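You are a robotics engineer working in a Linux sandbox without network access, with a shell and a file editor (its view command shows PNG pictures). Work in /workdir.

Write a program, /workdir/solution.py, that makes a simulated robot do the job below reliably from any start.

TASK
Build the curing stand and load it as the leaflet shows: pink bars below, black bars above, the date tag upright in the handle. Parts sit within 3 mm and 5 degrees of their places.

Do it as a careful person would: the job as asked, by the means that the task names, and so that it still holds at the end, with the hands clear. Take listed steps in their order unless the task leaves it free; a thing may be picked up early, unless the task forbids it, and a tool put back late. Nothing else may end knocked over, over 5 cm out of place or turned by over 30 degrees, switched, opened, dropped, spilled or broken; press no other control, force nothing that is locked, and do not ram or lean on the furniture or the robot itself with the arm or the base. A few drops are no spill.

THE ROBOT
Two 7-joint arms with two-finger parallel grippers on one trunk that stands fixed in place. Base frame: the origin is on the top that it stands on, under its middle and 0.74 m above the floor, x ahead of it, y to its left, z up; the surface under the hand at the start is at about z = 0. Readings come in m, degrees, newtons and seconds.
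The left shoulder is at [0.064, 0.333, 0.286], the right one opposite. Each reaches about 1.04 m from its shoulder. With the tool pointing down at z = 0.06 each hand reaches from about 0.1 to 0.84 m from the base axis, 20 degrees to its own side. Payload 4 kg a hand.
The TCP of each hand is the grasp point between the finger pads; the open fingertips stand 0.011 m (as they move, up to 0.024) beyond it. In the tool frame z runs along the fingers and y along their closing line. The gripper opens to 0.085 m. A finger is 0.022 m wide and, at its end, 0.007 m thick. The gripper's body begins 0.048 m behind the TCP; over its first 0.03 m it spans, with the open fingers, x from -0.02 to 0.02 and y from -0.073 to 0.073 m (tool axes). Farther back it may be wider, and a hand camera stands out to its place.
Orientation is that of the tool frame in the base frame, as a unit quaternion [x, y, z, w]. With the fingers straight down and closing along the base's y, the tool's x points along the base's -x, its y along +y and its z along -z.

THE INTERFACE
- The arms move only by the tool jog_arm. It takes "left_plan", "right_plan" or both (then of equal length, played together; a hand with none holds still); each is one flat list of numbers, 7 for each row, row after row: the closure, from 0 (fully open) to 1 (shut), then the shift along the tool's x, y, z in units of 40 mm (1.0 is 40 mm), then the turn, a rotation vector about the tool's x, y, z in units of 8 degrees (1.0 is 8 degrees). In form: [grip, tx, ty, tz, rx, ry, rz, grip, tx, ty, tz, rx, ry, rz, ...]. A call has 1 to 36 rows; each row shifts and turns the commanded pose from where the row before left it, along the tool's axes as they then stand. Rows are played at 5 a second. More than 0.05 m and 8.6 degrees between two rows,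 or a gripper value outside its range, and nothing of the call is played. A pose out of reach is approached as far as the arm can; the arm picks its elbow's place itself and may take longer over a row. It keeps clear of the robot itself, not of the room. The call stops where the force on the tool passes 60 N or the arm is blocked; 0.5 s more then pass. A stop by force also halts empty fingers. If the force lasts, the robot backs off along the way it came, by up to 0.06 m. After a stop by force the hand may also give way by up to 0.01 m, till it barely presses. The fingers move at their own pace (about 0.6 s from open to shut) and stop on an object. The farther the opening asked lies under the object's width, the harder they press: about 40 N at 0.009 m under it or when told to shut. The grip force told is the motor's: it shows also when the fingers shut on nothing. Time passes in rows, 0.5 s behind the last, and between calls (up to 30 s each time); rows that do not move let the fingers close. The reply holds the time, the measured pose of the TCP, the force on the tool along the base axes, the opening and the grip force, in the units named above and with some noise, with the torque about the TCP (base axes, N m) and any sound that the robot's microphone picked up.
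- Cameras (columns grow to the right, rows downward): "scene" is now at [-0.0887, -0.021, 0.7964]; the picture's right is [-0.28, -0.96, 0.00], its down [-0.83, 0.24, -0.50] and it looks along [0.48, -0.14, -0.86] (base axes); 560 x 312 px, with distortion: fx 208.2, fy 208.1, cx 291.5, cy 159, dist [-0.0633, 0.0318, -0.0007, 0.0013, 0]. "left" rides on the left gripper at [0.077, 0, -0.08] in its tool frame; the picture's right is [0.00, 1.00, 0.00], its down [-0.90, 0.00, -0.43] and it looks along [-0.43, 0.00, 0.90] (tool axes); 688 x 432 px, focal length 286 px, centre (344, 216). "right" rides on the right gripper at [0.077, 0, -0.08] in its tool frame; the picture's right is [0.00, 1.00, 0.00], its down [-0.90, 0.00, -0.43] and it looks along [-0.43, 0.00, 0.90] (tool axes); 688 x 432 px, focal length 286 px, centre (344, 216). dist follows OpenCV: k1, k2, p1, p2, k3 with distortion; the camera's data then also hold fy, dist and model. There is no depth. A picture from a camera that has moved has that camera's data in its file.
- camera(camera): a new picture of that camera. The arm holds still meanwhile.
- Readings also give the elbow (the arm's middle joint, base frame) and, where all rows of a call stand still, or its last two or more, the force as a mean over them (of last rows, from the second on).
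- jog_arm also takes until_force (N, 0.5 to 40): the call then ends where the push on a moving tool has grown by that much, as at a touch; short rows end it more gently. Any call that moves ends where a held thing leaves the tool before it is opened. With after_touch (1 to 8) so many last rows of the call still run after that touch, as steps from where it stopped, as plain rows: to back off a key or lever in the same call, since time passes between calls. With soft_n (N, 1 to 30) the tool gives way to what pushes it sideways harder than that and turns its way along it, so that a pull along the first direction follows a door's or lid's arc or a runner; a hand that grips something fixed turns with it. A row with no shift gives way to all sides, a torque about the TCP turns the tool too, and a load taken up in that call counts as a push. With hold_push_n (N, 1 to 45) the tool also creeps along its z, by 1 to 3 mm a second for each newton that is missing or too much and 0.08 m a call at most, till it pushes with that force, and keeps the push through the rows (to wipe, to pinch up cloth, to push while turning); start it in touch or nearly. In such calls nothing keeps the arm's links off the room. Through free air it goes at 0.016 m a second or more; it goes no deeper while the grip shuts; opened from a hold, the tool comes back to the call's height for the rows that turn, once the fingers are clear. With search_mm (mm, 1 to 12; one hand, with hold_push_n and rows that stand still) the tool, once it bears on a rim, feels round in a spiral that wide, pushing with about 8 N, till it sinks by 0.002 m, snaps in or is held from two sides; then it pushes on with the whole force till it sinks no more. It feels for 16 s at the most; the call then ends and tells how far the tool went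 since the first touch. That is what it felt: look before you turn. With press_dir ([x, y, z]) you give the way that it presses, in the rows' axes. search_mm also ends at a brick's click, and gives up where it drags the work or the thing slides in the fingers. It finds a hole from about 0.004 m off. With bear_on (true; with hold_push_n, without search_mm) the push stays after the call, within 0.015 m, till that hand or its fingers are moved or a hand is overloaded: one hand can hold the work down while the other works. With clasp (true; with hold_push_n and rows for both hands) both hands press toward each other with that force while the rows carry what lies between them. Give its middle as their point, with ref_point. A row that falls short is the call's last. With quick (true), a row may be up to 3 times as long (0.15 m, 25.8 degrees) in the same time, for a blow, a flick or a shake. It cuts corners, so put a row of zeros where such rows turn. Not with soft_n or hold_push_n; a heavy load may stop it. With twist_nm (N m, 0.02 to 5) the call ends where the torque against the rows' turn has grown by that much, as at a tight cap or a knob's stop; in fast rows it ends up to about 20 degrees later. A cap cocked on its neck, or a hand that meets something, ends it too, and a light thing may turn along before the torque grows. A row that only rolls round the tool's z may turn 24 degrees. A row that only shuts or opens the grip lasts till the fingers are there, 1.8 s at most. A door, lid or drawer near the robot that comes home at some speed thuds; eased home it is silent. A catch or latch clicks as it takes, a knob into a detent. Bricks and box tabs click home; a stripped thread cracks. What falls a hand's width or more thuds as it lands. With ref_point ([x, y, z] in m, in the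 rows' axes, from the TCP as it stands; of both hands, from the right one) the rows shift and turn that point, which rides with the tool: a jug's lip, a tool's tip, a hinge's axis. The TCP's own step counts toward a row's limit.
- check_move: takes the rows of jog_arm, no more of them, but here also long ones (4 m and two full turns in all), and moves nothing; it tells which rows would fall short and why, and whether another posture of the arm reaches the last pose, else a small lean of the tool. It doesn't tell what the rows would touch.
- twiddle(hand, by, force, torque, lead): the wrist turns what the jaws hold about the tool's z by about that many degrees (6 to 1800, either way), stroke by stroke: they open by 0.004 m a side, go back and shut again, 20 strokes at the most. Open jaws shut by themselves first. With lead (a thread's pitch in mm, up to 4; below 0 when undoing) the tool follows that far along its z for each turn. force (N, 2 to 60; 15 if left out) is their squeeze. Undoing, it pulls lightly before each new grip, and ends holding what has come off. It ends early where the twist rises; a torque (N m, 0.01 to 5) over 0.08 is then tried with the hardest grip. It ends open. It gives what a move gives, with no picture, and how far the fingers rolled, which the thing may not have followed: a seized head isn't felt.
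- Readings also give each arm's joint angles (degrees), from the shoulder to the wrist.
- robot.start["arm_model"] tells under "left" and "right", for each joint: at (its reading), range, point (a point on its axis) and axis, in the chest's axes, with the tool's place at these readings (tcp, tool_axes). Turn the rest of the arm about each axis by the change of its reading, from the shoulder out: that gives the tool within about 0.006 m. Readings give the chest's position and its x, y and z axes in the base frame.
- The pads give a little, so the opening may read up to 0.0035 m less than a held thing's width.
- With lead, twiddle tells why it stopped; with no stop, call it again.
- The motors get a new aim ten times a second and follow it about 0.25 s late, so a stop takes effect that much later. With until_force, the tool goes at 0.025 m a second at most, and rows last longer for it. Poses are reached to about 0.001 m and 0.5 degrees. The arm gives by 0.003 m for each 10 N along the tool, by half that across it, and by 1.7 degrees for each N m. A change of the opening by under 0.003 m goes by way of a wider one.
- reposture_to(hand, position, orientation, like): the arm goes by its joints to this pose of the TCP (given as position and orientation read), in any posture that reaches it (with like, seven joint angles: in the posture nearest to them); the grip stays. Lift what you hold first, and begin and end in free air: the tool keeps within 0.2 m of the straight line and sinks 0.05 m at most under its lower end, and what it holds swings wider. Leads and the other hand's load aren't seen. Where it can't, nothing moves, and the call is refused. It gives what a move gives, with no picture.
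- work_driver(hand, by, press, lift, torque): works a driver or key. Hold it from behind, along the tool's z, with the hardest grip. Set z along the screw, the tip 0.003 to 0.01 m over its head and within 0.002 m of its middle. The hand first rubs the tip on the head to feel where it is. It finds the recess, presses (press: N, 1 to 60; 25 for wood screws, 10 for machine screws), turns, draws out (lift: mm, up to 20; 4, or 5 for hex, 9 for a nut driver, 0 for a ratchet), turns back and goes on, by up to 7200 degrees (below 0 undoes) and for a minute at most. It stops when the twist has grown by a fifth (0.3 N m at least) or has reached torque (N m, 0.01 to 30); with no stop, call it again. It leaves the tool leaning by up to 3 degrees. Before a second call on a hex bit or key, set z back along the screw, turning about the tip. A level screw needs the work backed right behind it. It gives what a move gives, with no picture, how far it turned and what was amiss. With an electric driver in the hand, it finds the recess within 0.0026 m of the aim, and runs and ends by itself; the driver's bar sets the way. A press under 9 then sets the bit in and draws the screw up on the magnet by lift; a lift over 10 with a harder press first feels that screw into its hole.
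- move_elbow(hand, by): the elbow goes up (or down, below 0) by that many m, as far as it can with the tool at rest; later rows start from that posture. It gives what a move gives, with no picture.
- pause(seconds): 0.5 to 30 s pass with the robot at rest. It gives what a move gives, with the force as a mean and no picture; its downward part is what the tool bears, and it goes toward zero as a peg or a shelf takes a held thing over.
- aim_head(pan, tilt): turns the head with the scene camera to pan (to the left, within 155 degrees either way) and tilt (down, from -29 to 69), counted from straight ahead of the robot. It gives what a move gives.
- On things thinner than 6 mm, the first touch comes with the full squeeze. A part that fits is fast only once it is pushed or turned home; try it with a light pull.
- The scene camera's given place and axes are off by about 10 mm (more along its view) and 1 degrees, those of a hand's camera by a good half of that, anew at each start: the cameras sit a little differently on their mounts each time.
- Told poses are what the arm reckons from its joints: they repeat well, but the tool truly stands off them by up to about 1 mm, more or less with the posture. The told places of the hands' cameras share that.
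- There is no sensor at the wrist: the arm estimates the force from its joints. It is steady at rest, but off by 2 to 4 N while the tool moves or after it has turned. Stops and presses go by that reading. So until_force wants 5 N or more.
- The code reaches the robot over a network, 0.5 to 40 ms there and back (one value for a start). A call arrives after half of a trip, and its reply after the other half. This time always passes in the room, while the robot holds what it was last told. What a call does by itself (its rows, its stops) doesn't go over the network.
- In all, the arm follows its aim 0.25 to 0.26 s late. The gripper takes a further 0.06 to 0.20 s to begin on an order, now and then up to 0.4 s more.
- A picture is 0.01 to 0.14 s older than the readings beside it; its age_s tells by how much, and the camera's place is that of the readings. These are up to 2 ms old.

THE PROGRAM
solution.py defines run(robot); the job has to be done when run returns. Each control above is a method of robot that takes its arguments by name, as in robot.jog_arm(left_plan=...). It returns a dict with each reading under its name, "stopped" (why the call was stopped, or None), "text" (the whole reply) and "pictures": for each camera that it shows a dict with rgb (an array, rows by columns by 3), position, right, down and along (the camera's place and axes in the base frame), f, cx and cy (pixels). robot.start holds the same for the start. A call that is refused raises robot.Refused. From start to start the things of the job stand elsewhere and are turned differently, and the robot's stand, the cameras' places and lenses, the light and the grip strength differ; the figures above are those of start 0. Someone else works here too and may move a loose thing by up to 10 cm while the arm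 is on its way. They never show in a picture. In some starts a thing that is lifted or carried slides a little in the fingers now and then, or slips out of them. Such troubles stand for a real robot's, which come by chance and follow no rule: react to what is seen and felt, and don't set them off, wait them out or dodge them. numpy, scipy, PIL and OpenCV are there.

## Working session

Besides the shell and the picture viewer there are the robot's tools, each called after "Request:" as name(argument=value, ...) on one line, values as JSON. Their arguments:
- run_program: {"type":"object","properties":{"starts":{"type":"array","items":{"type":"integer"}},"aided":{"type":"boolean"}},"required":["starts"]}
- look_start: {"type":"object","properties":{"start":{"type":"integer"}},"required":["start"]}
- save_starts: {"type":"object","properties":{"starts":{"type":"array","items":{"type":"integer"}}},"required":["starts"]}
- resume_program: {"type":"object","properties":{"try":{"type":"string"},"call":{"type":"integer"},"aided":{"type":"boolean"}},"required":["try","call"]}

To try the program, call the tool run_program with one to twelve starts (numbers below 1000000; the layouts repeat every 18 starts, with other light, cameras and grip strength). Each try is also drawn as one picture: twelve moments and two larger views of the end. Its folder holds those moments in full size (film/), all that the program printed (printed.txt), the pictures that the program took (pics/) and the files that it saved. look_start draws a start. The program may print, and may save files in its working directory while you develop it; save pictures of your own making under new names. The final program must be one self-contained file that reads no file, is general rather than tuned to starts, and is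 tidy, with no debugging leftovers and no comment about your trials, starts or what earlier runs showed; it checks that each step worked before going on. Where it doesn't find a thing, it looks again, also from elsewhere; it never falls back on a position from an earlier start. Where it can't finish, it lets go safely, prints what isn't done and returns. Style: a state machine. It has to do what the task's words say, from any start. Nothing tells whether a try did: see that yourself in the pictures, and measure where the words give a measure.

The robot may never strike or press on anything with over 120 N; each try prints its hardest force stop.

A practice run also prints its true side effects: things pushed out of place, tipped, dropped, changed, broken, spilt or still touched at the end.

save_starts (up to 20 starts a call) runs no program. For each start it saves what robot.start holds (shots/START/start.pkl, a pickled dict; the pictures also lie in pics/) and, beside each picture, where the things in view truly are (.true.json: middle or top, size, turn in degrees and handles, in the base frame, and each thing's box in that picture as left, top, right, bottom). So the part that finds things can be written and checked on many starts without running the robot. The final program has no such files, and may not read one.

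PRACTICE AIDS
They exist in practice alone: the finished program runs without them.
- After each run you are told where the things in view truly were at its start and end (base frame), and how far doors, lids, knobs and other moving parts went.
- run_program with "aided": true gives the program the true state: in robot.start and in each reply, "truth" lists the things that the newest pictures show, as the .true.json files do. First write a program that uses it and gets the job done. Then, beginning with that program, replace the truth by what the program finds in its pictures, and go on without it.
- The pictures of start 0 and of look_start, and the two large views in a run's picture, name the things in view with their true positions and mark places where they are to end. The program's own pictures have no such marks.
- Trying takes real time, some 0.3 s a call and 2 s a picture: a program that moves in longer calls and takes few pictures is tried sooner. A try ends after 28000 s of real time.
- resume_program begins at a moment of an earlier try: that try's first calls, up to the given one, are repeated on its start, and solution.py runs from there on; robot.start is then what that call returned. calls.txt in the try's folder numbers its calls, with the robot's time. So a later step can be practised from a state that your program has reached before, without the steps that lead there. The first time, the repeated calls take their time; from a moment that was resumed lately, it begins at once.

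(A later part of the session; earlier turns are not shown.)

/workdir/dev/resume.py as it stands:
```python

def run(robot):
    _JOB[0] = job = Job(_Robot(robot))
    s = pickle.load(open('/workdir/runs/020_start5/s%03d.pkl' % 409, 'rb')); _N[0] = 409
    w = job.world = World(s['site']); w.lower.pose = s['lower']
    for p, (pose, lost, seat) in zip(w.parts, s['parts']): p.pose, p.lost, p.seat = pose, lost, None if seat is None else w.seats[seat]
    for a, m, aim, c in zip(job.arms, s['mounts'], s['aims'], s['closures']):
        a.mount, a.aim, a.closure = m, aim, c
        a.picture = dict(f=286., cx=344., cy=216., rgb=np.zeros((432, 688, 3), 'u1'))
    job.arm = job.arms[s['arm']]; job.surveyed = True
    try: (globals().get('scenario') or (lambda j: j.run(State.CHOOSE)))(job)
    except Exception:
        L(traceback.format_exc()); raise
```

```bash
cd /workdir; cat src/06_arm.py src/07_plan.py
```

```text
# ------------------------------------------------------------------------------- the arms

PARKING = 60 * DEG
# Room to leave under a hand that travels, and on top of that for a part that may slide in the fingers.
HEADROOM, SLIDE_ROOM = 0.016, 0.030


class Relief:
    """A height map of everything that a hand has to stay out of."""

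    CELL, LOW, SHAPE = 0.002, np.array([-0.3, -1.0]), (650, 1000)
    MARGINS = (0.002, 0.004, 0.006, 0.010, 0.016)

    def __init__(self, solids, headroom=HEADROOM):
        self.headroom, self.grown = headroom, {0: np.zeros(self.SHAPE, np.float32)}
        for corners in sorted(solids, key=lambda corners: corners[:, 2].max()):
            cells = np.round((corners[:, :2] - self.LOW) / self.CELL)[:, ::-1].astype(np.int32)
            cv2.fillConvexPoly(self.grown[0], cv2.convexHull(cells), float(corners[:, 2].max()))

    def height(self, points, margin=0.0):
        """The greatest height within `margin` of each point."""
        cells = round(margin / self.CELL)
        if cells not in self.grown:
            disc = cv2.getStructuringElement(cv2.MORPH_ELLIPSE, (2 * cells + 1,) * 2)
            self.grown[cells] = cv2.dilate(self.grown[0], disc)
        return View.read(self.grown[cells], ((points[..., :2] - self.LOW) / self.CELL)[..., ::-1])

    def distance(self, points, level):
        """How far each point is from the nearest thing that stands higher than `level`."""
        cells = cv2.distanceTransform((self.grown[0] < level).astype(np.uint8), cv2.DIST_L2, 5)
        return self.CELL * View.read(cells, ((points[..., :2] - self.LOW) / self.CELL)[..., ::-1])

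    def clear(self, points, margin, above=0.001):
        return (points[..., 2] - self.height(points, margin)).min(-1) >= above

    def rise(self, points, margin):
        """How far each set of points has to go up to travel safely."""
        return np.maximum((self.height(points, margin) - points[..., 2]).max(-1) + self.headroom, 0.0)

    def room(self, points):
        """The widest of the margins that each set of points keeps."""
        room, keeps = np.zeros(len(points)), np.ones(len(points), bool)
        for margin in self.MARGINS:
            keeps[keeps] = self.clear(points[keeps], margin)
            room[keeps] = margin
        return room


class Arm:
    """One arm with its gripper and camera."""

    def __init__(self, robot, side, readings):
        self.robot, self.side, self.readings = robot, side, readings
        self.outward = 1 if side == "left" else -1
        model = robot.start["arm_model"][side]
        base, shoulder, _, elbow, _, wrist, _ = np.array(model["point"]) + readings["chest position"]
        self.shoulder = np.r_[base[:2], shoulder[2]]
        tcp = np.add(model["tcp"], readings["chest position"])
        self.links = norm(elbow - shoulder), norm(wrist - elbow), norm(tcp - wrist)
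        self.aim = self.tool()
        self.closure = 0.0
        self.mount, self.picture = CAMERA_MOUNT, None

    def sense(self, name):
        return np.array(self.readings[f"{self.side}_{name}"], float)

    def tool(self):
        return make_pose(Rotation.from_quat(self.sense("orientation")).as_matrix(), self.sense("position"))

    def width(self):
        return float(self.sense("grip_width"))

    def look(self):
        picture = self.picture = self.robot.camera(camera=self.side)["pictures"][self.side]
        tool = make_pose((camera_pose(picture) @ inv(CAMERA_MOUNT))[:3, :3], self.sense("position"))
        return View(picture, tool @ self.mount, tool, self.width())

    # kinematics, with the elbow up

    def posture(self, tools):
        """Joint angles for tool poses, each counted about its link's forward axis."""
        upper, fore, hand = self.links
        wrist = tools[..., :3, 3] - hand * tools[..., :3, 2] - self.shoulder
        azimuth = np.arctan2(wrist[..., 1], wrist[..., 0])
        bend = np.arccos(np.clip(((wrist ** 2).sum(-1) - upper ** 2 - fore ** 2) / (2 * upper * fore), -1, 1))
        lean = (np.arctan2(norm(wrist[..., :2], axis=-1), wrist[..., 2])
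                - np.arctan2(fore * np.sin(bend), upper + fore * np.cos(bend)))
        forearm = Rotation.from_euler("ZY", np.stack([azimuth, lean + bend], -1)).as_matrix()
        rest = np.swapaxes(forearm, -1, -2) @ tools[..., :3, :3] @ np.diag([-1.0, -1.0, 1.0])
        return np.stack([azimuth, lean, 0 * lean, bend, np.arctan2(rest[..., 1, 2], rest[..., 0, 2]),
                         np.arccos(np.clip(rest[..., 2, 2], -1, 1)),
                         np.arctan2(rest[..., 2, 1], -rest[..., 2, 0])], -1)

    def slack(self, tools):
        """How far the joints stay from where they get into trouble; below 0 is out of reach."""
        azimuth, lean, _, bend, swing, pitch, roll = np.moveaxis(self.posture(tools), -1, 0) / DEG
        return DEG * np.min([125 - np.abs(azimuth), 95 - lean, bend - 18, 143.5 - bend, 125 - np.abs(swing),
                             pitch - 14, 114 - pitch, 150 - np.abs(roll)], 0)

    def stiffness(self, tools):
        """Above 0 where the upper arm stands so upright that the elbow may wander off sideways."""
        return np.maximum(1 - self.posture(tools)[..., 1] / (12 * DEG), 0)

    def leaned(self, tool):
        """A camera station, swung outward about the ground under it till the upper arm leans forward."""
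        ground = shift(*tool[:2, 3])
        axis = np.cross(UP, unit((tool[:3, 3] - self.shoulder) * (1, 1, 0)))
        tools = np.array([ground @ turn(*angle * axis) @ inv(ground) @ tool for angle in span(0, 24 * DEG, 3 * DEG)])
        return tools[np.argmin(self.stiffness(tools) + 10 * (self.slack(tools) < 0))]

    def forearm_points(self, tools):
        """Points along the underside of the forearm."""
        azimuth, lean = np.moveaxis(self.posture(tools)[..., :2], -1, 0)
        elbow = self.shoulder + self.links[0] * np.stack(
            [np.sin(lean) * np.cos(azimuth), np.sin(lean) * np.sin(azimuth), np.cos(lean)], -1)
        wrist = tools[..., :3, 3] - self.links[2] * tools[..., :3, 2]
        return wrist[..., None, :] + np.linspace(0, 1, 12)[:, None] * (elbow - wrist)[..., None, :] - 0.06 * UP

    def polar(self, tool):
        """A tool pose as azimuth, radius and height about the shoulder, tilt and roll."""
        x, y = tool[:2, 3] - self.shoulder[:2]
        azimuth = np.arctan2(y, x)
        local = turn(z=-azimuth) @ tool
        axis = np.cross(-UP, local[:3, 2])
        tilt = unit(axis) * np.arctan2(norm(axis), -local[2, 2])
        return np.array([azimuth, np.hypot(x, y), tool[2, 3], *tilt[:2], heading(turn(*-tilt) @ local)])

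    def from_polar(self, azimuth, radius, height, tilt_x, tilt_y, roll):
        return (shift(*self.shoulder[:2]) @ turn(z=azimuth) @ shift(radius, 0, height)
                @ turn(tilt_x, tilt_y) @ turn(z=roll) @ TOOL_DOWN)

    def route(self, start, goal, relief, points, margin):
        """Tool poses from above the start to above the goal, low and round tall things; or None."""
        first, last = self.polar(start), self.polar(goal)
        change = np.abs(last - first)
        count = int(max(change[0] * max(first[1], last[1]) / 0.02, change[1] / 0.02,
                        (change[0] + norm(change[3:])) / (5 * DEG))) + 2
        shares = np.linspace(0, 1, count)
        ramps = 0.02 * np.maximum(np.abs(np.subtract.outer(range(count), range(count))) - 1, 0)
        routes, least_slack = [], min(self.slack(start), 0) - 2 * DEG
        for pull in (0.0, 0.06, -0.06, 0.12, -0.12, 0.2):
            knots = first + shares[:, None] * (last - first)
            knots[:, 1] -= pull * np.sin(np.pi * shares) * min(1.0, 2 * change[0])
            tools = np.array([self.from_polar(*knot) for knot in knots])
            needs = (knots[:, 2] + relief.rise(place(tools, points), margin) - ramps).max(1)
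            heights = np.minimum(np.maximum.accumulate(needs), np.maximum.accumulate(needs[::-1])[::-1])
            for extra in (0.0, 0.05, 0.1):
                tools[:, 2, 3] = heights + extra
                if (heights.max() + extra < 0.5 and self.slack(tools).min() > least_slack
                        and relief.clear(self.forearm_points(tools), 0.05).all()):
                    over_tall = relief.height(tools[:, :3, 3], 0.04) > 0.105
                    cost = heights.mean() + extra + 0.3 * abs(pull) + 0.2 * self.stiffness(tools).mean() + 0.02 * over_tall.sum()
                    routes.append((cost, list(tools)))
                    break
        return min(routes, key=lambda route: route[0])[1] if routes else None

    # motion

    def rows(self, legs, stride=0.04):
        """Rows of jog_arm along lists of poses, none longer than `stride`, with a halt after each."""
        rows, previous = [], self.aim
        for leg in legs:
            knots = [previous, *leg]
            costs = [max(np.divide(gap(a, b), (stride, 8 * DEG))) + 1e-9 for a, b in zip(knots, knots[1:])]
            marks = np.r_[0, np.cumsum(costs)]
            for mark in np.linspace(0, marks[-1], int(marks[-1]) + 2)[1:] if marks[-1] > 1e-4 else ():
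                k = min(np.searchsorted(marks, mark), len(costs)) - 1
                pose = nudge(knots[k], min((mark - marks[k]) / costs[k], 1.0) * step_between(knots[k], knots[k + 1]))
                step = step_between(np.eye(4), inv(previous) @ pose)
                rows.append([self.closure, *step[:3] / 0.04, *step[3:] / (8 * DEG)])
                previous = pose
            rows += self.still(1)
        return rows

    def jog(self, rows, **options):
        """Play rows; returns why they were stopped, or None."""
        for first in range(0, len(rows), 36):
            batch = rows[first:first + 36]
            reply = self.robot.jog_arm(**{f"{self.side}_plan": [float(v) for v in np.ravel(batch)]}, **options)
            self.readings.update(reply)
            if reply["stopped"]:
                self.aim = self.tool()
                return reply["stopped"]
            for row in np.array(batch):
                self.aim = self.aim @ shift(*0.04 * row[1:4]) @ turn(*8 * DEG * row[4:])
        return None

    def still(self, count=2):
        return [[self.closure, 0, 0, 0, 0, 0, 0]] * count

    def follow(self, *legs, stride=0.04):
        """Move along lists of poses through free air and make sure of having arrived."""
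        goal = legs[-1][-1]
        for _ in range(3):
            stopped = self.jog(self.rows(legs, stride) + self.still(1))
            if stopped:
                raise Setback(f"the {self.side} arm was stopped: {stopped}")
            distance, angle = gap(self.tool(), goal)
            if distance < 0.003 and angle < 1.2 * DEG:
                return
            self.aim, legs = self.tool(), [[goal]]
        raise Setback(f"the {self.side} arm fell short by {1000 * distance:.0f} mm, {angle / DEG:.0f} degrees")

    def lower(self, goal, stride, force, halts=()):
        """Go down to a goal until the tool is pushed back; returns why it stopped, or None.

        At the halts, heights over the goal, the tool's offset from its aim is read and made up for.
        The arm ignores steps under a millimetre, so that trim goes with the next step down.
        """
        offsets = [step_between(self.aim, self.tool())]
        for height in (*halts, 0.0):
            end = nudge(shift(z=height) @ goal, -np.mean(offsets[-3:], 0))
            first = shift(z=max(self.aim[2, 3] - 0.002 - end[2, 3], 0.0)) @ end
            stopped = self.jog(self.rows([[first, end]], stride), until_force=force)
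            if stopped:
                return stopped
            offsets.append(step_between(self.aim, self.tool()))
        return None

    def set_opening(self, opening):
        self.closure = float(np.clip(1 - opening / FULL_OPENING, 0, 1))
        self.jog(self.still(3))

    def reposture(self, tool):
        """Go to a tool pose by the joints, and end with the elbow up."""
        like = self.posture(tool) / DEG * np.array([-1, 1, 1, 1, 1, 1, 1])
        like[::2] *= self.outward
        self.readings.update(self.robot.reposture_to(
            hand=self.side, position=tool[:3, 3].tolist(),
            orientation=Rotation.from_matrix(tool[:3, :3]).as_quat().tolist(), like=like.tolist()))
        self.aim = self.tool()

    def raise_elbow(self):
        """Undo the sideways drift of the elbow that comes with turning the hand."""
        _, lean, swivel = self.sense("joint angles")[:3]
        if abs(swivel) > 35 and lean > 12:
            self.readings.update(self.robot.move_elbow(hand=self.side, by=0.2))

    def tangled(self):
        """Whether the elbow has wandered so far that the arm no longer moves as planned."""
        _, lean, swivel = self.sense("joint angles")[:3]
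        return lean < 0 or abs(swivel) > 60

    def withdraw(self):
        """Draw the hand back, high over the table, to where the arm can change its posture."""
        raised = self.aim = self.tool()
        raised = shift(z=max(0.33 - raised[2, 3], 0.0)) @ raised
        nearer = shift(x=min(0.42 - raised[0, 3], 0.0)) @ raised
        self.jog(self.rows([[raised, nearer, make_pose(raised[:3, :3], (0.38, 0.36 * self.outward, 0.38))]]))
        if self.tool()[2, 3] < 0.3:
            raise Setback(f"the {self.side} hand does not come up")

    def home(self):
        return self.from_polar(PARKING * self.outward, 0.42, 0.33, 0, 0, 0)

    def partner_solids(self):
        """The space that the other arm takes up at home."""
        return carry(shift(self.shoulder[0], -self.shoulder[1]) @ turn(z=-PARKING * self.outward),
                     np.array([box((-0.06, -0.06, 0), (0.4, 0.06, 1.0)), box((0.33, -0.09, 0), (0.53, 0.09, 1.0))]))

    def airspace(self, world, carried=None):
        """What the hand travels above; a blanket covers parts that may have been moved."""
        blanket = box((TABLE_X[0], TABLE_Y[0], 0), (TABLE_X[1], TABLE_Y[1], 0.15 if world.lost() else 0.095))
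        return Relief([*world.solids([carried]), *self.partner_solids(), place(world.site, blanket)],
                      HEADROOM + SLIDE_ROOM * (carried is not None))


# ------------------------------------------------------------------------------- planning

@dataclass(eq=False)
class Move:
    """One arm takes a part at `start` with a grasp and puts it into a seat."""
    cost: float
    part: Part
    arm: Arm
    grasp: Grasp
    start: np.ndarray
    seat: Seat = None


def cheapest_first(moves):
    return sorted(filter(None, moves), key=lambda move: move.cost)


def tight_opening(grasp):
    return round(min(grasp.width + 0.008, FULL_OPENING), 4)


def awkwardness(arm, tools, grasp, relief, doubt=1.0):
    """For each tool pose, a cost for little room and strained joints; infinite if it won't do."""
    slack = np.minimum(arm.slack(tools), arm.slack(shift(z=0.08) @ tools))
    costs = np.where((slack > 0) & (tools[:, 2, 2] < 0.02), 1.5 * np.exp(-np.abs(slack) / (5 * DEG)), np.inf)
    fine = np.isfinite(costs)
    if fine.any():
        tools, opening = tools[fine], tight_opening(grasp)
        room = relief.room(hand_in_place(tools, opening))
        room *= relief.clear(place(tools, skin(finger_solids(grasp.width)[0], 0.02)), 0, 0.0005)
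        room *= relief.clear(arm.forearm_points(tools), 0.05)
        costs[fine] += np.where(room > 0, doubt * np.interp(room, relief.MARGINS, (4, 1.4, 0.6, 0.2, 0)), np.inf)
        costs[fine] += 7 * np.maximum(norm(tools[:, :2, 3] - arm.shoulder[:2], axis=1) - 0.52, 0)
        costs[fine] += 0.25 * arm.stiffness(shift(z=0.1) @ tools)
    return costs


class Planner:
    """Chooses arm, grasp and seat for one part, by way of a spot to regrasp it if need be."""

    def __init__(self, world, arms, part, failures):
        self.world, self.arms, self.part, self.shape, self.failures = world, arms, part, part.shape, failures
        self.solids = world.solids([part])
        self.reliefs = {arm: Relief(self.solids + arm.partner_solids()) for arm in arms}
        self.airspaces = {arm: (arm.airspace(world), arm.airspace(world, part)) for arm in arms}

    def picks(self, pose):
        """The ways to take the part at a pose, one for each arm and grasp, cheapest first."""
        if self.shape is POST and abs(pose[2, 2]) < 0.95:
            level = unit(np.cross(UP, pose[:3, 2]))
            pose = make_pose(np.c_[np.cross(level, pose[:3, 2]), level, pose[:3, 2]], pose[:3, 3])
        starts, moves = pose @ np.array(self.shape.symmetries), []
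        for arm, grasp in product(self.arms, self.shape.grasps):
            tools = starts @ grasp.tool
            costs = awkwardness(arm, tools, grasp, self.reliefs[arm]) + 10 * np.abs(tools[:, 2, 1]) ** 2
            if np.isfinite(costs.min()):
                cost = costs.min() + grasp.cost + 1.5 * self.failures[self.part, arm, grasp]
                moves.append(Move(cost, self.part, arm, grasp, starts[costs.argmin()]))
        return cheapest_first(moves)

    def deliveries(self, picks, seats):
        """The moves from the picks to the seats that the hand has room for, cheapest first."""
        goals, moves = np.array([seat.pose for seat in seats]), []
        for pick in picks if seats else ():
            costs = awkwardness(pick.arm, goals @ pick.grasp.tool, pick.grasp, self.reliefs[pick.arm],
                                0.15 if seats[0].depth else 1.0)
            moves += [replace(pick, cost=pick.cost + costs[k], seat=seats[k]) for k in np.nonzero(np.isfinite(costs))[0]]
        return cheapest_first(moves)

    def passable(self, move):
        """Whether the arm has a way to the part, and with the part to the seat."""
        arm, tool, (empty, laden) = move.arm, move.grasp.tool, self.airspaces[move.arm]
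        load = full_hand(self.shape, move.grasp.width, inv(tool))
        return bool(arm.route(move.start @ tool, move.seat.pose @ tool, laden, load, 0.004)
                    and arm.route(arm.aim, move.start @ tool, empty, empty_hand(), 0.004))

    def first_passable(self, moves):
        return next(filter(self.passable, moves[:40]), None)

    def blindness(self, move):
        """The share of the part that other things hide from the camera just before it goes in."""
        raised = shift(z=move.seat.depth + 0.008) @ move.seat.pose
        eye = (raised @ move.grasp.tool @ CAMERA_MOUNT)[:3, 3]
        return hidden(eye, place(raised, self.shape.points[::5]), self.solids).mean()

    def variants(self, seats):
        """The seats that nothing lies on, in every way round that keeps the part's top up."""
        relief = Relief(self.solids)
        return [Seat(seat.shape, seat.host, seat.offset @ symmetry, seat.depth) for seat in seats
                if relief.clear(place(shift(z=seat.depth + 0.003) @ seat.pose, self.shape.points), 0)
                for symmetry in self.shape.symmetries if symmetry[2, 2] > 0]

    def spots(self, rest):
        """Seats on open, even ground, for the part in one of its resting poses."""
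        world, relief = self.world, Relief(self.solids)
        local = grid(span(-0.32, 0.08, 0.02), span(-0.52, 0.52, 0.02))
        off_edge = (np.abs(local - BOARD_MIDDLE) - BOARD_HALF).max(1)
        radius = norm(place(rest, self.shape.points)[:, :2], axis=1).max()
        points = place(world.site, np.c_[local, BOARD_TOP * (off_edge < 0)])
        room = relief.distance(points, BOARD_TOP + 0.002) - radius
        reach = np.min([np.abs(norm(points[:, :2] - arm.shoulder[:2], axis=1) - 0.42) for arm in self.arms], 0)
        usable = (np.abs(off_edge) > radius) & (room > 0.012) & (points[:, 0] > 0.13)
        merit = np.where(usable, np.minimum(room, 0.07) - 0.25 * reach, -np.inf)
        seats = []
        for _ in range(10):
            if np.isfinite(merit.max()):
                point = points[merit.argmax()]
                merit[norm(points - point, axis=1) < 0.09] = -np.inf
                seats += [Seat(self.shape, world.lower, inv(world.lower.pose) @ shift(*point) @ turn(z=yaw) @ rest, 0.0)
                          for yaw in np.arange(12) * np.pi / 6]
        return seats

    def plan(self, pose, seats, stages=0):
        """The first move on the way to one of the seats, with so many regrasps; or None."""
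        picks = self.picks(pose)
        if stages == 0:
            moves = self.deliveries([pick for pick in picks if pick.grasp.lean < self.shape.steepest][:24], seats)
            return self.first_passable(cheapest_first(
                replace(move, cost=move.cost + 3 * self.blindness(move)) for move in moves[:60]))
        moves = cheapest_first(move for stations in self.stations(upright=stages == 1)
                               for move in self.deliveries(picks, stations))
        tried, plans = Counter(), []
        for move in moves:
            attitude = tuple(np.round(move.seat.pose[:3, :3], 1).ravel())
            if len(plans) < 4 and tried[attitude] < 2 and not tried[move.seat] and not tried[attitude, move.arm, move.grasp]:
                tried[attitude, move.arm, move.grasp] += 1
                if self.passable(move):
                    tried.update([attitude, move.seat])
                    onward = self.plan(move.seat.pose, seats, stages - 1)
                    plans += [replace(move, cost=move.cost + onward.cost)] if onward else []
        return cheapest_first(plans)[0] if plans else None

    def aside(self, picks, poses, distance):
        """The cheapest move that sets the part down at a distance from some poses; or None."""
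        for seats in self.stations(upright=True) + self.stations(upright=False):
            seats = [seat for seat in seats if all(gap(seat.pose, pose)[0] > distance for pose in poses)]
            move = self.first_passable(self.deliveries(picks, seats))
            if move:
                return move
        return None

    def stations(self, upright):
        """Groups of places where the part can be let go of and taken anew."""
        racks = self.variants([rack for rack in self.world.racks if rack.shape is self.shape])
        first, last = self.shape.rests[0][2][0], self.shape.rests[-1][2][0]
        if upright:
            return [racks if self.shape in (POST, TAG) else self.spots(first)]
        return [self.spots(last), self.spots(last @ turn(z=np.pi))]
```

```bash
cd /workdir; cat src/08_job.py
```

```text
# ------------------------------------------------------------------------------- the job

class State(Enum):
    PREPARE = auto()
    SURVEY = auto()
    SEARCH = auto()
    CHOOSE = auto()
    MAKE_ROOM = auto()
    APPROACH = auto()
    GRASP = auto()
    CARRY = auto()
    ALIGN = auto()
    INSERT = auto()
    RELEASE = auto()
    CHECK = auto()
    INSPECT = auto()
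    RECOVER = auto()
    REROUTE = auto()
    FINISH = auto()
    DONE = auto()


# Camera stations of the left arm in the site frame: x, y, z and heading; the right arm mirrors them.
OVERVIEWS = ((-0.06, 0.52, 0.36, 45), (0.07, 0.38, 0.36, 0), (-0.02, 0.30, 0.36, -90), (-0.12, 0.20, 0.36, 0))
CLOSE_UPS = ((-0.01, 0.0, 0.20, 0), (-0.03, 0.01, 0.20, -90), (-0.03, 0.04, 0.20, 70))
# How far under a part's width the fingers are told to close, and how far an arm gives outward as it pushes down.
SQUEEZE, SPLAY = 0.011, 0.0004
# Where to feel for an opening that a part has missed, along and across the fingers.
FEELERS = ((0, 0), (0, 0), (-0.0011, 0), (0.0011, 0), (0, 0.001), (0, -0.001), (-0.0024, 0), (0.0024, 0))
MOST_SETBACKS, MOST_SEARCHES = 30, 6


class Job:
    """The state machine.  Each state is a method that returns the next state."""

    def __init__(self, robot):
        self.robot, self.readings = robot, dict(robot.start)
        self.arms = [Arm(robot, side, self.readings) for side in ("left", "right")]
        self.arm = self.world = self.part = self.move = self.held = self.goal = None
        self.failures, self.wanted = Counter(), []
        self.setbacks = self.searches = self.misses = self.reroutes = 0
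        self.surveyed = False

    def run(self, state=State.PREPARE):
        while state is not State.DONE:
            try:
                state = getattr(self, state.name.lower())()
            except (Setback, self.robot.Refused) as setback:
                print(f"{state.name.lower()}: {setback}")
                self.setbacks += 1
                if state is State.FINISH:
                    return
                state = State.RECOVER if self.setbacks < MOST_SETBACKS else State.FINISH

    # moving about

    def airspace(self):
        return self.arm.airspace(self.world, None if self.held is None else self.part)

    def load(self):
        return empty_hand() if self.held is None else full_hand(self.part.shape, self.move.grasp.width, self.held)

    def above(self, tool, relief, margin):
        """The lowest pose at or straight above a tool pose that is clear of the relief."""
        return shift(z=relief.rise(place(tool, self.load()), margin)) @ tool

    def way(self, goal):
        """Legs that lead straight up, across to above the goal, and down as far as the air is surely free."""
        relief = self.airspace()
        for margin in (0.016, 0.008, 0.002):
            across = self.arm.route(self.arm.aim, goal, relief, self.load(), margin)
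            if across:
                return across[:1], across[1:], [self.above(goal, relief, margin)]
        return None

    def travel(self, goal):
        legs = self.way(goal)
        if not legs:
            raise Setback(f"the {self.arm.side} arm finds no way")
        self.arm.follow(*legs)
        self.arm.raise_elbow()
        self.mind_grip()

    def park(self):
        self.travel(self.arm.home())
        if self.arm.tangled():
            self.arm.reposture(self.arm.home())

    def use(self, arm):
        """Park the working arm unless it is this one."""
        if self.arm not in (None, arm):
            self.park()
        self.arm = arm

    def gripping(self):
        width = self.move.grasp.width
        return abs(self.arm.width() - width) < min(0.005, 0.6 * width)

    def mind_grip(self):
        if self.held is not None and not self.gripping():
            raise Setback(f"the {self.part.shape.name} has slipped out of the fingers")

    # looking

    def look_from(self, stations, sway=0.0, lift=0.0):
        """Pictures from stations in the site frame, all turned by `sway` and raised by `lift`."""
        side = self.arm.outward
        return self.look_with([self.world.site @ shift(x, side * y, z + lift) @ turn(z=side * yaw * DEG + sway) @ TOOL_DOWN
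                               for x, y, z, yaw in stations])

    def look_around(self, point, sway):
        """Pictures of the ground about a point, from two sides."""
        azimuth, radius = self.arm.polar(shift(*point) @ TOOL_DOWN)[:2]
        azimuth, radius = np.clip(azimuth, -100 * DEG, 100 * DEG), np.clip(radius, 0.25, 0.58)
        return self.look_with([self.arm.from_polar(azimuth, radius, 0.25, 0, 0, roll + sway) for roll in (-1.1, 1.1)])

    def look_with(self, tools):
        """Pictures with the tool at those of the poses that the arm can get to."""
        views = []
        for tool in map(self.arm.leaned, tools):
            if self.way(tool):
                self.travel(tool)
                views.append(self.arm.look())
        return views

    def look_at(self, tool, pose):
        """A picture of the part at a pose, with open fingers, from above and behind a grasp."""
        arm, relief, solids = self.arm, self.airspace(), self.world.screens(self.part)

        def merit(station):
            view = View(arm.picture, station @ arm.mount, station)
            return (min(visible_share(self.part.shape, pose, view, solids), 0.8) - 2 * norm(station[:3, 3] - tool[:3, 3])
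                    - (arm.slack(station) < 0) - 5 * (self.way(station) is None))

        self.travel(max((self.above(shift(z=0.045) @ tool @ shift(z=-back), relief, 0.002)
                         for back in (0, 0.04, 0.08, 0.12)), key=merit))
        if arm.closure:
            arm.set_opening(FULL_OPENING)
        return arm.look()

    def measure_host(self, view, pose):
        """Measure the deck of the present seat anew, beside the part at a pose."""
        host = self.move.seat.host
        solids = self.world.screens(host, [self.part]) + carry(pose, self.part.shape.solids)
        found = fit(host.shape, host.pose, DECK_PLAY, [view], solids)
        if found.support > SURE and found.count > 40:
            host.pose = found.pose

    def measure_held(self, view):
        """Measure how the part sits in the fingers; returns whether it shows well enough."""
        shape, solids = self.part.shape, self.world.screens(self.part)

        def best_from(guesses, **options):
            return best_of(fit(shape, view.tool @ held, IN_HAND, [view], solids, view.tool[:3, :3], **options)
                           for held in guesses)

        found = best_from([self.held, inv(self.move.grasp.tool)], scales=())
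        slides = [shift(x, 0, z) @ turn(y=tilt) @ self.held
                  for x, z, tilt in product((-0.008, 0.008), (-0.002, 0.01), (-0.15, 0, 0.15))]
        slid = best_from([self.held] + (slides if found.support < SURE else []))
        if slid.support > max(SURE, found.support + 0.07):
            found = slid
        if found.support > DOUBTFUL:
            self.held = inv(view.tool) @ found.pose
        return found.support > DOUBTFUL or found.count < 25

    def sight(self):
        """The tool pose that seats the held part, from one picture of both the part and the deck."""
        view = self.arm.look()
        self.measure_held(view)
        self.measure_host(view, view.tool @ self.held)
        return self.move.seat.pose @ inv(self.held)

    def adopt(self, moves):
        """Take on the cheapest of the moves that exist; returns whether there was one."""
        self.move = min(filter(None, moves), key=lambda move: move.cost + 0.7 * (move.arm is not self.arm), default=None)
        self.part = self.move.part if self.move else self.part
        return self.move is not None

    # states

    def prepare(self):
        for arm in self.arms:
            arm.withdraw()
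        for arm in self.arms:
            arm.reposture(arm.home())
        for pan, tilt in ((0, 62), (20, 55), (-20, 55)):
            self.robot.aim_head(pan=pan, tilt=tilt)
            picture = self.robot.camera(camera="scene")["pictures"]["scene"]
            score, site = find_site(View(picture, camera_pose(picture)))
            if score > 0.7:
                self.world = World(site)
                return State.SURVEY
        raise Setback("the board with the lower deck is not in sight")

    def survey(self):
        views = []
        for arm in self.arms:
            self.use(arm)
            sway = 0.3 * np.sin(2 * self.setbacks)
            overviews, close_ups = self.look_from(OVERVIEWS, sway), self.look_from(CLOSE_UPS, sway)
            arm.mount, site = calibrate(close_ups + overviews, self.world.site)
            views += [view.remounted(arm.mount) for view in overviews + close_ups]
            self.world = World(site, views)
        self.world.locate(views)
        self.surveyed = True
        return State.CHOOSE

    def search(self):
        """Look for the lost parts: where the first was last seen, then all over the table."""
        world, views = self.world, []
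        spot, sway = world.lost()[0].pose[:3, 3], 0.7 * np.sin(2 * self.searches)
        self.searches += 1
        near, far = sorted(self.arms, key=lambda arm: abs(norm(arm.shoulder[:2] - spot[:2]) - 0.38) + 0.1 * (arm is not self.arm))
        for arm, close in ((near, True), (near, False), (far, False)):
            if world.lost():
                self.use(arm)
                seen = self.look_around(spot, sway) if close else self.look_from(OVERVIEWS, sway)
                world.refresh(seen, world.known())
                views += seen
                world.locate(views)
        return State.CHOOSE

    def choose(self):
        world, self.move = self.world, None
        seats = world.next_seats()
        if not seats:
            return State.FINISH
        loose = [part for part in world.known() if part.shape is seats[0].shape and not part.seat]
        if world.lost() and self.searches < (2 if loose else MOST_SEARCHES):
            return State.SEARCH
        planners = [Planner(world, self.arms, part, self.failures) for part in loose]
        for stages in range(3):
            if self.adopt(planner.plan(planner.part.pose, planner.variants(seats), stages) for planner in planners):
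                return State.APPROACH
        self.wanted = [part.pose for part in loose] + [seat.pose for seat in seats]
        return State.MAKE_ROOM

    def make_room(self):
        """Set aside the loose part that is nearest to a part or a seat that cannot be reached."""
        world = self.world

        def nearness(part):
            return min((gap(part.pose, pose)[0] for pose in self.wanted if pose is not part.pose), default=np.inf)

        for part in sorted(world.known(), key=nearness):
            if not part.seat and nearness(part) < 0.2 and self.failures[part, State.MAKE_ROOM] < 2:
                self.failures[part, State.MAKE_ROOM] += 1
                planner = Planner(world, self.arms, part, self.failures)
                if self.adopt([planner.aside(planner.picks(part.pose), self.wanted, 0.15)]):
                    return State.APPROACH
        print(f"found no way to take a {world.next_seats()[0].shape.name} to its place")
        return State.FINISH

    def approach(self):
        world, part, move = self.world, self.part, self.move
        self.use(move.arm)
        view = self.look_at(move.start @ move.grasp.tool, move.start)
        found = measure(part.shape, [move.start], CLOSE, [view], world.screens(part))
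        if found.support < SURE:
            raise Setback(f"the {part.shape.name} is not where it was")
        distance, angle = gap(move.start, found.pose)
        part.pose = move.start = found.pose
        world.refresh([view], [other for other in world.known([part]) if not other.seat])
        if world.lost() and self.searches < 2 or distance > 0.004 or angle > 4 * DEG:
            return State.CHOOSE
        return State.GRASP

    def grasp(self):
        arm, part, move = self.arm, self.part, self.move
        tool, relief = move.start @ move.grasp.tool, Relief(self.world.solids([part]))
        opening = max((round(min(tight_opening(move.grasp) + extra, FULL_OPENING), 4) for extra in (0, 0.004, 0.008, 0.014)),
                      key=lambda width: min(relief.room(hand_in_place(tool[None], width))[0], 0.006) + 0.3 * width)
        self.travel(tool)
        arm.set_opening(opening)
        tips = place(tool, np.vstack(finger_solids(opening)))[:, 2].min()
        arm.follow([shift(z=max(place(move.start, part.shape.points)[:, 2].max() - tips, 0.0) + 0.008) @ tool], stride=0.02)
        if arm.lower(tool, 0.005, 12):
            raise Setback(f"the fingers met something on their way to the {part.shape.name}")
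        arm.set_opening(move.grasp.width - SQUEEZE)
        self.held, part.seat, self.reroutes = inv(move.grasp.tool), None, 0
        if not self.gripping() or not (self.measure_held(arm.look()) or self.failures[part] > 1):
            arm.set_opening(opening)
            raise Setback(f"the fingers did not get hold of the {part.shape.name}")
        arm.follow([shift(z=0.03) @ arm.aim], stride=0.008)
        self.mind_grip()
        return State.CARRY

    def carry(self):
        seat = self.move.seat
        self.travel(shift(z=seat.depth + 0.025) @ seat.pose @ inv(self.held))
        self.misses = 0
        return State.ALIGN

    def align(self):
        arm, seat = self.arm, self.move.seat
        goal = self.sight()
        if not np.isfinite(awkwardness(arm, goal[None], self.move.grasp, Relief(self.world.solids([self.part])))[0]):
            raise Setback(f"the {self.part.shape.name} has slid too far in the fingers")
        near = shift(z=seat.depth + 0.012) @ goal
        arm.follow([make_pose(near[:3, :3], np.r_[near[:2, 3], arm.aim[2, 3]])], [near], stride=0.02)
        self.mind_grip()
        goal = self.sight()
        along, across = FEELERS[self.misses]
        inward = unit((arm.shoulder - goal[:3, 3]) * (1, 1, 0))
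        self.goal = shift(*along * np.cross(goal[:3, 1], UP) + across * goal[:3, 1] + SPLAY * inward) @ goal
        return State.INSERT

    def insert(self):
        arm, seat, push = self.arm, self.move.seat, self.part.shape.push
        beyond = 0.002 + 0.0003 * push
        halts = beyond + seat.depth + np.array([0.008, 0.005, 0.002] if seat.depth else [0.005])
        arm.lower(shift(z=-beyond) @ self.goal, 0.0025, push, halts)
        self.mind_grip()
        if arm.tool()[2, 3] - self.goal[2, 3] < 0.003:
            view = arm.look()
            self.measure_held(view)
            if not seat.depth or seat.holds(view.tool @ self.held, within=0.005):
                return State.RELEASE
        arm.follow([shift(z=seat.depth + 0.02) @ self.goal], stride=0.008)
        self.misses += 1
        if self.misses == (len(FEELERS) if seat.depth else 2):
            raise Setback(f"the {self.part.shape.name} does not go into its place")
        return State.ALIGN

    def release(self):
        arm, part, move = self.arm, self.part, self.move
        arm.set_opening(tight_opening(move.grasp))
        self.held, part.pose = None, move.seat.pose
        arm.follow([shift(z=0.04) @ arm.aim], stride=0.01)
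        return State.CHECK

    def check(self):
        world, part = self.world, self.part
        view = self.look_at(part.pose @ self.move.grasp.tool, part.pose)
        self.measure_host(view, part.pose)
        found = measure(part.shape, [self.move.seat.pose], CLOSE, [view], world.screens(part))
        if found.support < SURE:
            raise Setback(f"the {part.shape.name} is not where it was put")
        world.settle(part, found.pose)
        world.refresh([view], world.known([part]))
        self.searches = 0
        more_to_come = any(seat.shape is part.shape for seat in world.empty_seats())
        return State.CHOOSE if more_to_come and (part.seat or not self.move.seat.depth) else State.INSPECT

    def inspect(self):
        """Look the stand over from several sides; what does not sit right is put in anew."""
        self.move = None
        self.world.audit(self.look_from(CLOSE_UPS, lift=0.11 if self.world.upper.pose[2, 3] > POST_BODY else 0.02))
        return State.CHOOSE

    def recover(self):
        if self.world is None:
            return State.PREPARE
        arm, part, move = self.arm, self.part, self.move
        if move:
            self.failures.update([part, (part, move.arm, move.grasp)])
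            if self.held is not None and not self.gripping():
                part.pose, self.held = arm.tool() @ self.held, None
            if self.held is None:
                part.lost, part.seat, self.move, self.searches = True, None, None, 0
        arm.aim = arm.tool()
        arm.follow([self.above(arm.aim, self.airspace(), 0.002)], stride=0.02)
        if arm.tangled():
            arm.withdraw()
            arm.reposture(arm.home())
        if self.held is not None:
            return State.REROUTE
        arm.set_opening(FULL_OPENING)
        return State.CHOOSE if self.surveyed else State.SURVEY

    def reroute(self):
        """Find another place for the part in the hand: a seat at first, then somewhere to take it anew."""
        world, part, move = self.world, self.part, self.move
        self.reroutes += 1
        planner = Planner(world, self.arms, part, self.failures)
        grasp = replace(move.grasp, tool=inv(self.held))
        picks, seats = [replace(move, grasp=grasp, start=move.arm.aim @ self.held)], world.next_seats()
        if self.reroutes == 1 and part.shape is seats[0].shape and grasp.lean < part.shape.steepest:
            others = [seat for seat in planner.variants(seats) if gap(seat.pose, move.seat.pose)[0] > 0.03]
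            self.move = planner.first_passable(planner.deliveries(picks, others)) or move
        if self.move is move and self.reroutes < 4:
            self.move = planner.aside(picks, [move.seat.pose], 0.03) or move
        if self.move is not move:
            return State.CARRY
        self.put_down()
        raise Setback(f"had to put the {part.shape.name} down")

    def put_down(self):
        """Lower the held part onto open ground, or else where the hand is, and let go of it."""
        arm, part = self.arm, self.part
        spots = Planner(self.world, self.arms, part, self.failures).spots(part.shape.rests[-1][2][0])[::12]
        for spot in sorted(spots, key=lambda spot: norm(spot.pose[:3, 3] - arm.aim[:3, 3])):
            goal = shift(*(spot.pose - arm.aim @ self.held)[:2, 3]) @ arm.aim
            if self.way(goal):
                self.travel(goal)
                break
        arm.lower(shift(z=-0.005 - place(arm.aim, self.load())[:, 2].min()) @ arm.aim, 0.004, 8)
        arm.set_opening(tight_opening(self.move.grasp))

    def finish(self):
        if self.held is not None and self.gripping():
            self.put_down()
        self.held = None
        missing = Counter(seat.shape.name for seat in self.world.empty_seats()) if self.world else {}
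        print("not in place: " + ", ".join(f"{count} x {name}" for name, count in missing.items()) if missing else "done")
        if self.arm:
            self.park()
        return State.DONE


def run(robot):
    Job(robot).run()
```

```bash
cd /workdir/dev; sleep 5; cat /tmp/bash_jobs.1000/303cd8b39c74/stdout | tail -30; kill -- -$(cat /tmp/bash_jobs.1000/303cd8b39c74/pid); sleep 1; cat /tmp/bash_jobs.1000/303cd8b39c74/stdout | tail; cat off.py; cat log.py; cat brief.sh; cat build.sh mkresume.sh
```

```text
import glob,pickle,json,time,sys
exec(''.join(open(f).read() for f in sorted(glob.glob('/workdir/src/*.py'))))
np.set_printoptions(precision=2,suppress=True,linewidth=200)
LOGS={int(f.split('start')[1].split('/')[0]):f for f in glob.glob('/workdir/runs/00[67]_start*/log.pkl')}
def truth(s): return json.load(open(f'/workdir/shots/{s%18}/pics/000_scene.true.json'))['things']
def mkview(side,r,p,mount=CAMERA_MOUNT):
    tool=make_pose((camera_pose(p)@inv(CAMERA_MOUNT))[:3,:3],r[side+'_position'])
    return View(p,tool@mount,tool,r[side+'_grip_width'])
def draw(im,view,shape,pose,solids=(),col=(0,255,255),sc=1):
    px,n,_=trace(shape,pose,np.eye(3),view,solids)
    for q in px: cv2.circle(im,tuple(np.round(((q+0.5)*sc-0.5)*8).astype(int)),6,col,-1,cv2.LINE_AA,3)
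def bgr(view,sc=1,gamma=1):
    im=np.array(view.picture['rgb'])[...,::-1].copy()
    if gamma!=1: im=(255*(im/255.)**gamma).astype('u1')
    return cv2.resize(im,None,fx=sc,fy=sc,interpolation=cv2.INTER_CUBIC) if sc!=1 else im
def sheet(ims,cols,fn='/workdir/pics/m.png'):
    H=max(i.shape[0] for i in ims);W=max(i.shape[1] for i in ims)
    ims=[np.pad(i,((0,H-i.shape[0]+2),(0,W-i.shape[1]+2),(0,0))) for i in ims]
    ims+=[ims[0]*0]*(-len(ims)%cols)
    cv2.imwrite(fn,np.vstack([np.hstack(ims[i:i+cols]) for i in range(0,len(ims),cols)]))
def load(s):
    site,L=pickle.load(open(LOGS[s],'rb'))
    V=[];fr=[]
    for side in ('left','right'):
        E=sorted([e for e in L if e[0]==side],key=lambda e:e[1])
        vs=[mkview(side,r,p) for sd,t,r,p in E]
        mount,frame=calibrate(vs,site);fr.append(frame)
        for (sd,t,r,p) in E:
            v=mkview(side,r,p,mount);v.tag=sd[0]+t;V.append(v)
    return fr,V
def wire(im,view,c,col=(0,255,255),sc=1):
    q=(view.project(c)+0.5)*sc-0.5
    for i in range(8):
        for k in (1,2,4):
            if not i&k: cv2.line(im,tuple(np.round(q[i]*8).astype(int)),tuple(np.round(q[i|k]*8).astype(int)),col,1,cv2.LINE_AA,3)
from types import SimpleNamespace as NS
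def fake_arms(s=0):
    st=pickle.load(open(f'/workdir/shots/{s%18}/start.pkl','rb'))
    return [Arm(NS(start=st),sd,dict(st)) for sd in ('left','right')]
from PIL import Image
def run_views(d):
    """number -> (png, pkl) of a logged run"""
    d='/workdir/runs/'+d
    vs=sorted(glob.glob(d+'/v*.pkl'),key=lambda f:int(f.split('/v')[-1][:-4]))
    ps=sorted([f for f in glob.glob(d+'/pics/*.png') if 'scene' not in f and not f.split('/')[-1].startswith('000')],key=lambda f:int(f.split('/')[-1].split('_')[0]))
    ps=ps[-len(vs):] if len(ps)>len(vs) else ps
    assert len(vs)==len(ps),(len(vs),len(ps))
    return {int(v.split('/v')[-1][:-4]):(p,v) for v,p in zip(vs,ps)}
def mkworld(s):
    w=World(s['site']);w.lower.pose=s['lower']
    for p,(pose,lost,seat) in zip(w.parts,s['parts']): p.pose,p.lost,p.seat=pose,lost,None if seat is None else w.seats[seat]
    return w
def lv(d,n):
    p,v=run_views(d)[n];side,pic,pose,tool,op,s=pickle.load(open(v,'rb'))
    pic['rgb']=np.array(Image.open(p).convert('RGB'))
    view=View(pic,pose,tool,op);view.side=side
    return view,s
def crop(im,c,h,w=None):
    w=w or h;c=np.array(c).astype(int);im=np.pad(im,((h,h),(w,w),(0,0)));c=np.clip(c,0,[im.shape[1]-2*w,im.shape[0]-2*h])
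    return im[c[1]:c[1]+2*h,c[0]:c[0]+2*w]
def fake_job(s,start=0):
    st=pickle.load(open(f'/workdir/shots/{start%18}/start.pkl','rb'))
    j=Job(NS(start=st,Refused=KeyError));j.world=mkworld(s)
    for a,m,aim,c in zip(j.arms,s['mounts'],s['aims'],s['closures']):
        a.mount,a.aim,a.closure=m,aim,c;a.picture=dict(f=286.,cx=344.,cy=216.,rgb=np.zeros((432,688,3),'u1'))
    j.arm=j.arms[s['arm']];return j
def state(d,n): return pickle.load(open('/workdir/runs/'+d+'/s%03d.pkl'%n,'rb'))


# ---- dev logging
import pickle, time, traceback, os
np.set_printoptions(precision=2, suppress=True, linewidth=200)
_LOG = open('log.txt', 'w'); _N = [0, 0]; _JOB = [None]
def L(*a):
    print(*a, file=_LOG, flush=True)
def _mm(step): return np.r_[1000 * step[:3], step[3:] / DEG]
class _Robot:
    def __init__(s, r): s._r = r; s.start = r.start; s.Refused = r.Refused
    def __getattr__(s, n):
        f = getattr(s._r, n)
        def g(**k):
            r = f(**k); _N[0] += 1
            sd = 'left' if 'left_plan' in k or k.get('hand') == 'left' else 'right'
            if n != 'camera':
                o = {a: b for a, b in k.items() if not a.endswith('plan') and a not in ('position', 'orientation', 'like', 'hand')}
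                L('   #%d %.0fs %s %s rows=%d %s p=%s F=%s w=%.1f g=%.0f J=%s%s' % (_N[0], r['t'], n, sd[0], len(k.get(sd + '_plan', [])) // 7, o or '', 1000 * np.array(r[sd + '_position']), np.round(r[sd + '_wrist_force']), 1000 * r[sd + '_grip_width'], r[sd + '_grip_force'], np.round(r[sd + '_joint angles']).astype(int), ' STOP ' + str(r['stopped'])[:100] if r['stopped'] else ''))
                known = ('stopped in', 'right joints allow', 'left joints allow', 't:', 'left_', 'right_', 'chest', 'head ', 'pictures')
                extra = [l for l in r['text'].splitlines() if not l.startswith(known)]
                if extra: L('      text', extra)
            return r
        return g
def _snap(job):
    w = job.world
    if w is None: return None
    return dict(site=w.site, lower=w.lower.pose, parts=[(p.pose, p.lost, w.seats.index(p.seat) if p.seat else None) for p in w.parts],
                part=w.parts.index(job.part) if job.part in w.parts else None, held=job.held, mounts=[a.mount for a in job.arms],
                aims=[a.aim for a in job.arms], closures=[a.closure for a in job.arms], arm=job.arms.index(job.arm) if job.arm else None)
_look = Arm.look
def _lk(self):
    v = _look(self); _N[1] += 1
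    pic = {k: x for k, x in v.picture.items() if k != 'rgb'}
    pickle.dump((self.side, pic, v.pose, v.tool, v.opening, _snap(_JOB[0])), open('v%03d.pkl' % _N[0], 'wb'))
    v.num = _N[0]; L('   #%d look' % _N[0], self.side)
    return v
Arm.look = _lk
_fit = fit
def fit(shape, guess, spread, views, solids=(), axes=np.eye(3), **k):
    f = _fit(shape, guess, spread, views, solids, axes, **k)
    if len(views) == 1 and not k.get('scales'):
        st = step_between(guess, f.pose); st = np.r_[st[:3] @ axes, st[3:] @ axes]
        L('      fit' + ('0' if k else ''), shape.name, 's=%.2f n=%d' % (f.support, f.count), 'd', _mm(st), 'sig', _mm(f.sigma), 'at', 1000 * f.pose[:3, 3])
    return f
def _wrap(name):
    f = getattr(Job, name)
    def g(self):
        t0 = time.process_time(); L('%s (#%d)' % (name.upper(), _N[0]))
        pickle.dump(_snap(self), open('s%03d.pkl' % _N[0], 'wb')) if name == 'choose' else None
        try: r = f(self)
        except Exception as e:
            L('  !!', repr(e)); raise
        if name in ('choose', 'make_room') and r is State.APPROACH:
            m = self.move; L('  ->', self.part.shape.name, self.world.parts.index(self.part), m.arm.side, 'cost %.1f lean %.0f width %.0f depth %.0f' % (m.cost, m.grasp.lean / DEG, 1000 * m.grasp.width, 1000 * m.seat.depth), 'from', 1000 * m.start[:3, 3], 'to', 1000 * m.seat.pose[:3, 3], 'cpu %.1f' % (time.process_time() - t0))
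        if name in ('survey', 'search', 'inspect'):
            L('  lost', [p.shape.name for p in self.world.lost()], 'cpu %.1f' % (time.process_time() - t0))
        if name == 'check' and self.move.seat.depth: L('  seat', bool(self.part.seat), 'lost', self.part.lost)
        if name == 'inspect' and self.world.parts[1].seat: L('  lost/tag top %.1f' % (1000 * (inv(self.world.seats[-1].pose) @ self.world.parts[1].pose @ shift(z=TAG_HALF[2]))[1, 3]))
        if name == 'insert' and r is not State.RELEASE: L('  left MISS')
        if name == 'inspect': L('  lost/audit', ' '.join('%s%s%.1f/%.1f' % (p.shape.name[:2], '' if p.seat else '!', *np.divide(min(q.miss(p.pose) for q in self.world.seats if q.shape is p.shape), (0.001, DEG))) for p in self.world.uncovered(self.world.known()) if p.seat or norm((p.pose - self.world.site)[:2, 3]) < 0.16))
        if name == 'check' and self.world.lost(): L('  lost', [p.shape.name for p in self.world.lost()])
        return r
    setattr(Job, name, g)
for _s in State:
    if _s is not State.DONE: _wrap(_s.name.lower())
def run(robot):
    _JOB[0] = job = Job(_Robot(robot))
    try: job.run()
    except Exception:
        L(traceback.format_exc()); raise
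_jog = Arm.jog
def _jg(self, rows, **o):
    before = self.aim
    r = _jog(self, rows, **o)
    if r is None and o: L('      err', _mm(step_between(self.aim, self.tool())))
    return r
Arm.jog = _jg
_holds = Seat.holds
def _hd(self, pose, **k):
    j = _JOB[0]
    if j and j.held is not None and j.move and self is j.move.seat:
        L('  left', _mm(step_between(self.pose, pose)), 'tool dz %.1f' % (1000 * (j.arm.tool()[2, 3] - j.goal[2, 3])))
    return _holds(self, pose, **k)
Seat.holds = _hd
_mh = Job.measure_held
def _mhl(self, view):
    before = self.held; r = _mh(self, view); st = step_between(before, self.held)
    if norm(st[:3]) > 0.003 or norm(st[3:]) > 3 * DEG or not r: L('  !! held', self.part.shape.name, r, '#%d' % _N[0], np.round(_mm(st), 1))
    return r
Job.measure_held = _mhl
#!/bin/bash
# short account of runs: only what was out of the ordinary, and the last audit
for d in "$@"; do echo "== $d"
grep -E "^  (->.* depth 0 |!!|left MISS|lost \['|lost/tag)|^(SEARCH|MAKE_ROOM)|seat False|Error|File " $d/log.txt | sed 's/ cpu.*//; s/  */ /g' | cut -c1-150
grep "lost/audit" $d/log.txt | tail -1
done
#!/bin/bash
cd /workdir
cat src/*.py > solution.py
for f in "$@"; do cat dev/$f.py >> solution.py; done
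python3 -m py_compile solution.py
#!/bin/bash
# usage: mkresume.sh RUN CALL [hook]; builds a solution that restores the state saved at a CHOOSE
cd /workdir
cat > dev/resume.py <<EOT

def run(robot):
    _JOB[0] = job = Job(_Robot(robot))
    s = pickle.load(open('/workdir/runs/$1/s%03d.pkl' % $2, 'rb')); _N[0] = $2
    w = job.world = World(s['site']); w.lower.pose = s['lower']
    for p, (pose, lost, seat) in zip(w.parts, s['parts']): p.pose, p.lost, p.seat = pose, lost, None if seat is None else w.seats[seat]
    for a, m, aim, c in zip(job.arms, s['mounts'], s['aims'], s['closures']):
        a.mount, a.aim, a.closure = m, aim, c
        a.picture = dict(f=286., cx=344., cy=216., rgb=np.zeros((432, 688, 3), 'u1'))
    job.arm = job.arms[s['arm']]; job.surveyed = True
    try: (globals().get('scenario') or (lambda j: j.run(State.CHOOSE)))(job)
    except Exception:
        L(traceback.format_exc()); raise
EOT
dev/build.sh log resume $3
```

```bash
cd /workdir/dev; timeout 300 python -m cProfile -s cumtime t_plan.py 0 2>&1 | head -40 | cut -c1-170
```

```text
0 0 30s piL0.2 piL0.8 piL1.2/15 piR6.9/60w* piL1.5 poR0.0 poR0.1 poR0.6/20 poR0.7/20 upL0.3 blL0.0 blR0.4 blR1.0 blR1.2/15 daR2.0/30
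0 1 30s piL0.2 piL0.8 piL1.2/15 piR4.8/75w* piR0.6 poR0.0 poR0.1 poR0.6/20 poR0.7/20 upL0.3 blL0.0 blR0.4 blR1.0 blR1.2/15 daR2.0/30
         13672527 function calls (13655677 primitive calls) in 60.738 seconds

   Ordered by: cumulative time

   ncalls  tottime  percall  cumtime  percall filename:lineno(function)
    526/1    0.050    0.000   60.753   60.753 {built-in method builtins.exec}
        1    0.044    0.044   60.753   60.753 t_plan.py:1(<module>)
    71/68    0.005    0.000   58.822    0.865 <string>:1321(plan)
    73930    3.517    0.000   36.402    0.000 <string>:961(height)
    24084    0.910    0.000   35.453    0.001 <string>:1230(awkwardness)
       71    0.255    0.004   30.676    0.432 <string>:1255(picks)
    72445    0.484    0.000   29.238    0.000 <string>:974(clear)
     1134   28.468    0.025   28.468    0.025 {dilate}
       64    0.006    0.000   21.065    0.329 <string>:1278(passable)
      128    0.142    0.001   21.019    0.164 <string>:1073(route)
      210    0.001    0.000   20.355    0.097 {built-in method builtins.next}
       69    0.001    0.000   20.328    0.295 <string>:1285(first_passable)
    10220    0.383    0.000    8.908    0.001 <string>:981(room)
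    70903    3.891    0.000    7.152    0.000 <string>:1021(posture)
    49029    0.895    0.000    6.608    0.000 <string>:1035(slack)
       71    0.039    0.001    5.256    0.074 <string>:1269(deliveries)
    73932    2.966    0.000    4.364    0.000 <string>:250(read)
    10482    0.453    0.000    2.822    0.000 <string>:124(skin)
    10937    0.371    0.000    2.213    0.000 <string>:1052(forearm_points)
   472602    2.127    0.000    2.127    0.000 {method 'reduce' of 'numpy.ufunc' objects}
       72    0.005    0.000    2.077    0.029 __init__.py:1(<module>)
61456/61302    0.064    0.000    2.064    0.000 {built-in method builtins.sorted}
  215/213    0.001    0.000    1.944    0.009 <string>:1222(cheapest_first)
    30453    1.802    0.000    1.866    0.000 <string>:88(place)
     3308    0.007    0.000    1.789    0.001 <string>:1326(<genexpr>)
      768    0.163    0.000    1.784    0.002 <string>:977(rise)
     3239    0.027    0.000    1.756    0.001 <string>:1288(blindness)
   289670    0.340    0.000    1.676    0.000 fromnumeric.py:2241(clip)
     3239    0.343    0.000    1.641    0.001 <string>:452(hidden)
   417244    0.256    0.000    1.514    0.000 fromnumeric.py:51(_wrapfunc)
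    24648    0.233    0.000    1.306    0.000 <string>:1069(from_polar)
    10220    0.443    0.000    1.286    0.000 <string>:198(hand_in_place)
    10937    0.062    0.000    1.218    0.000 <string>:1041(stiffness)
```

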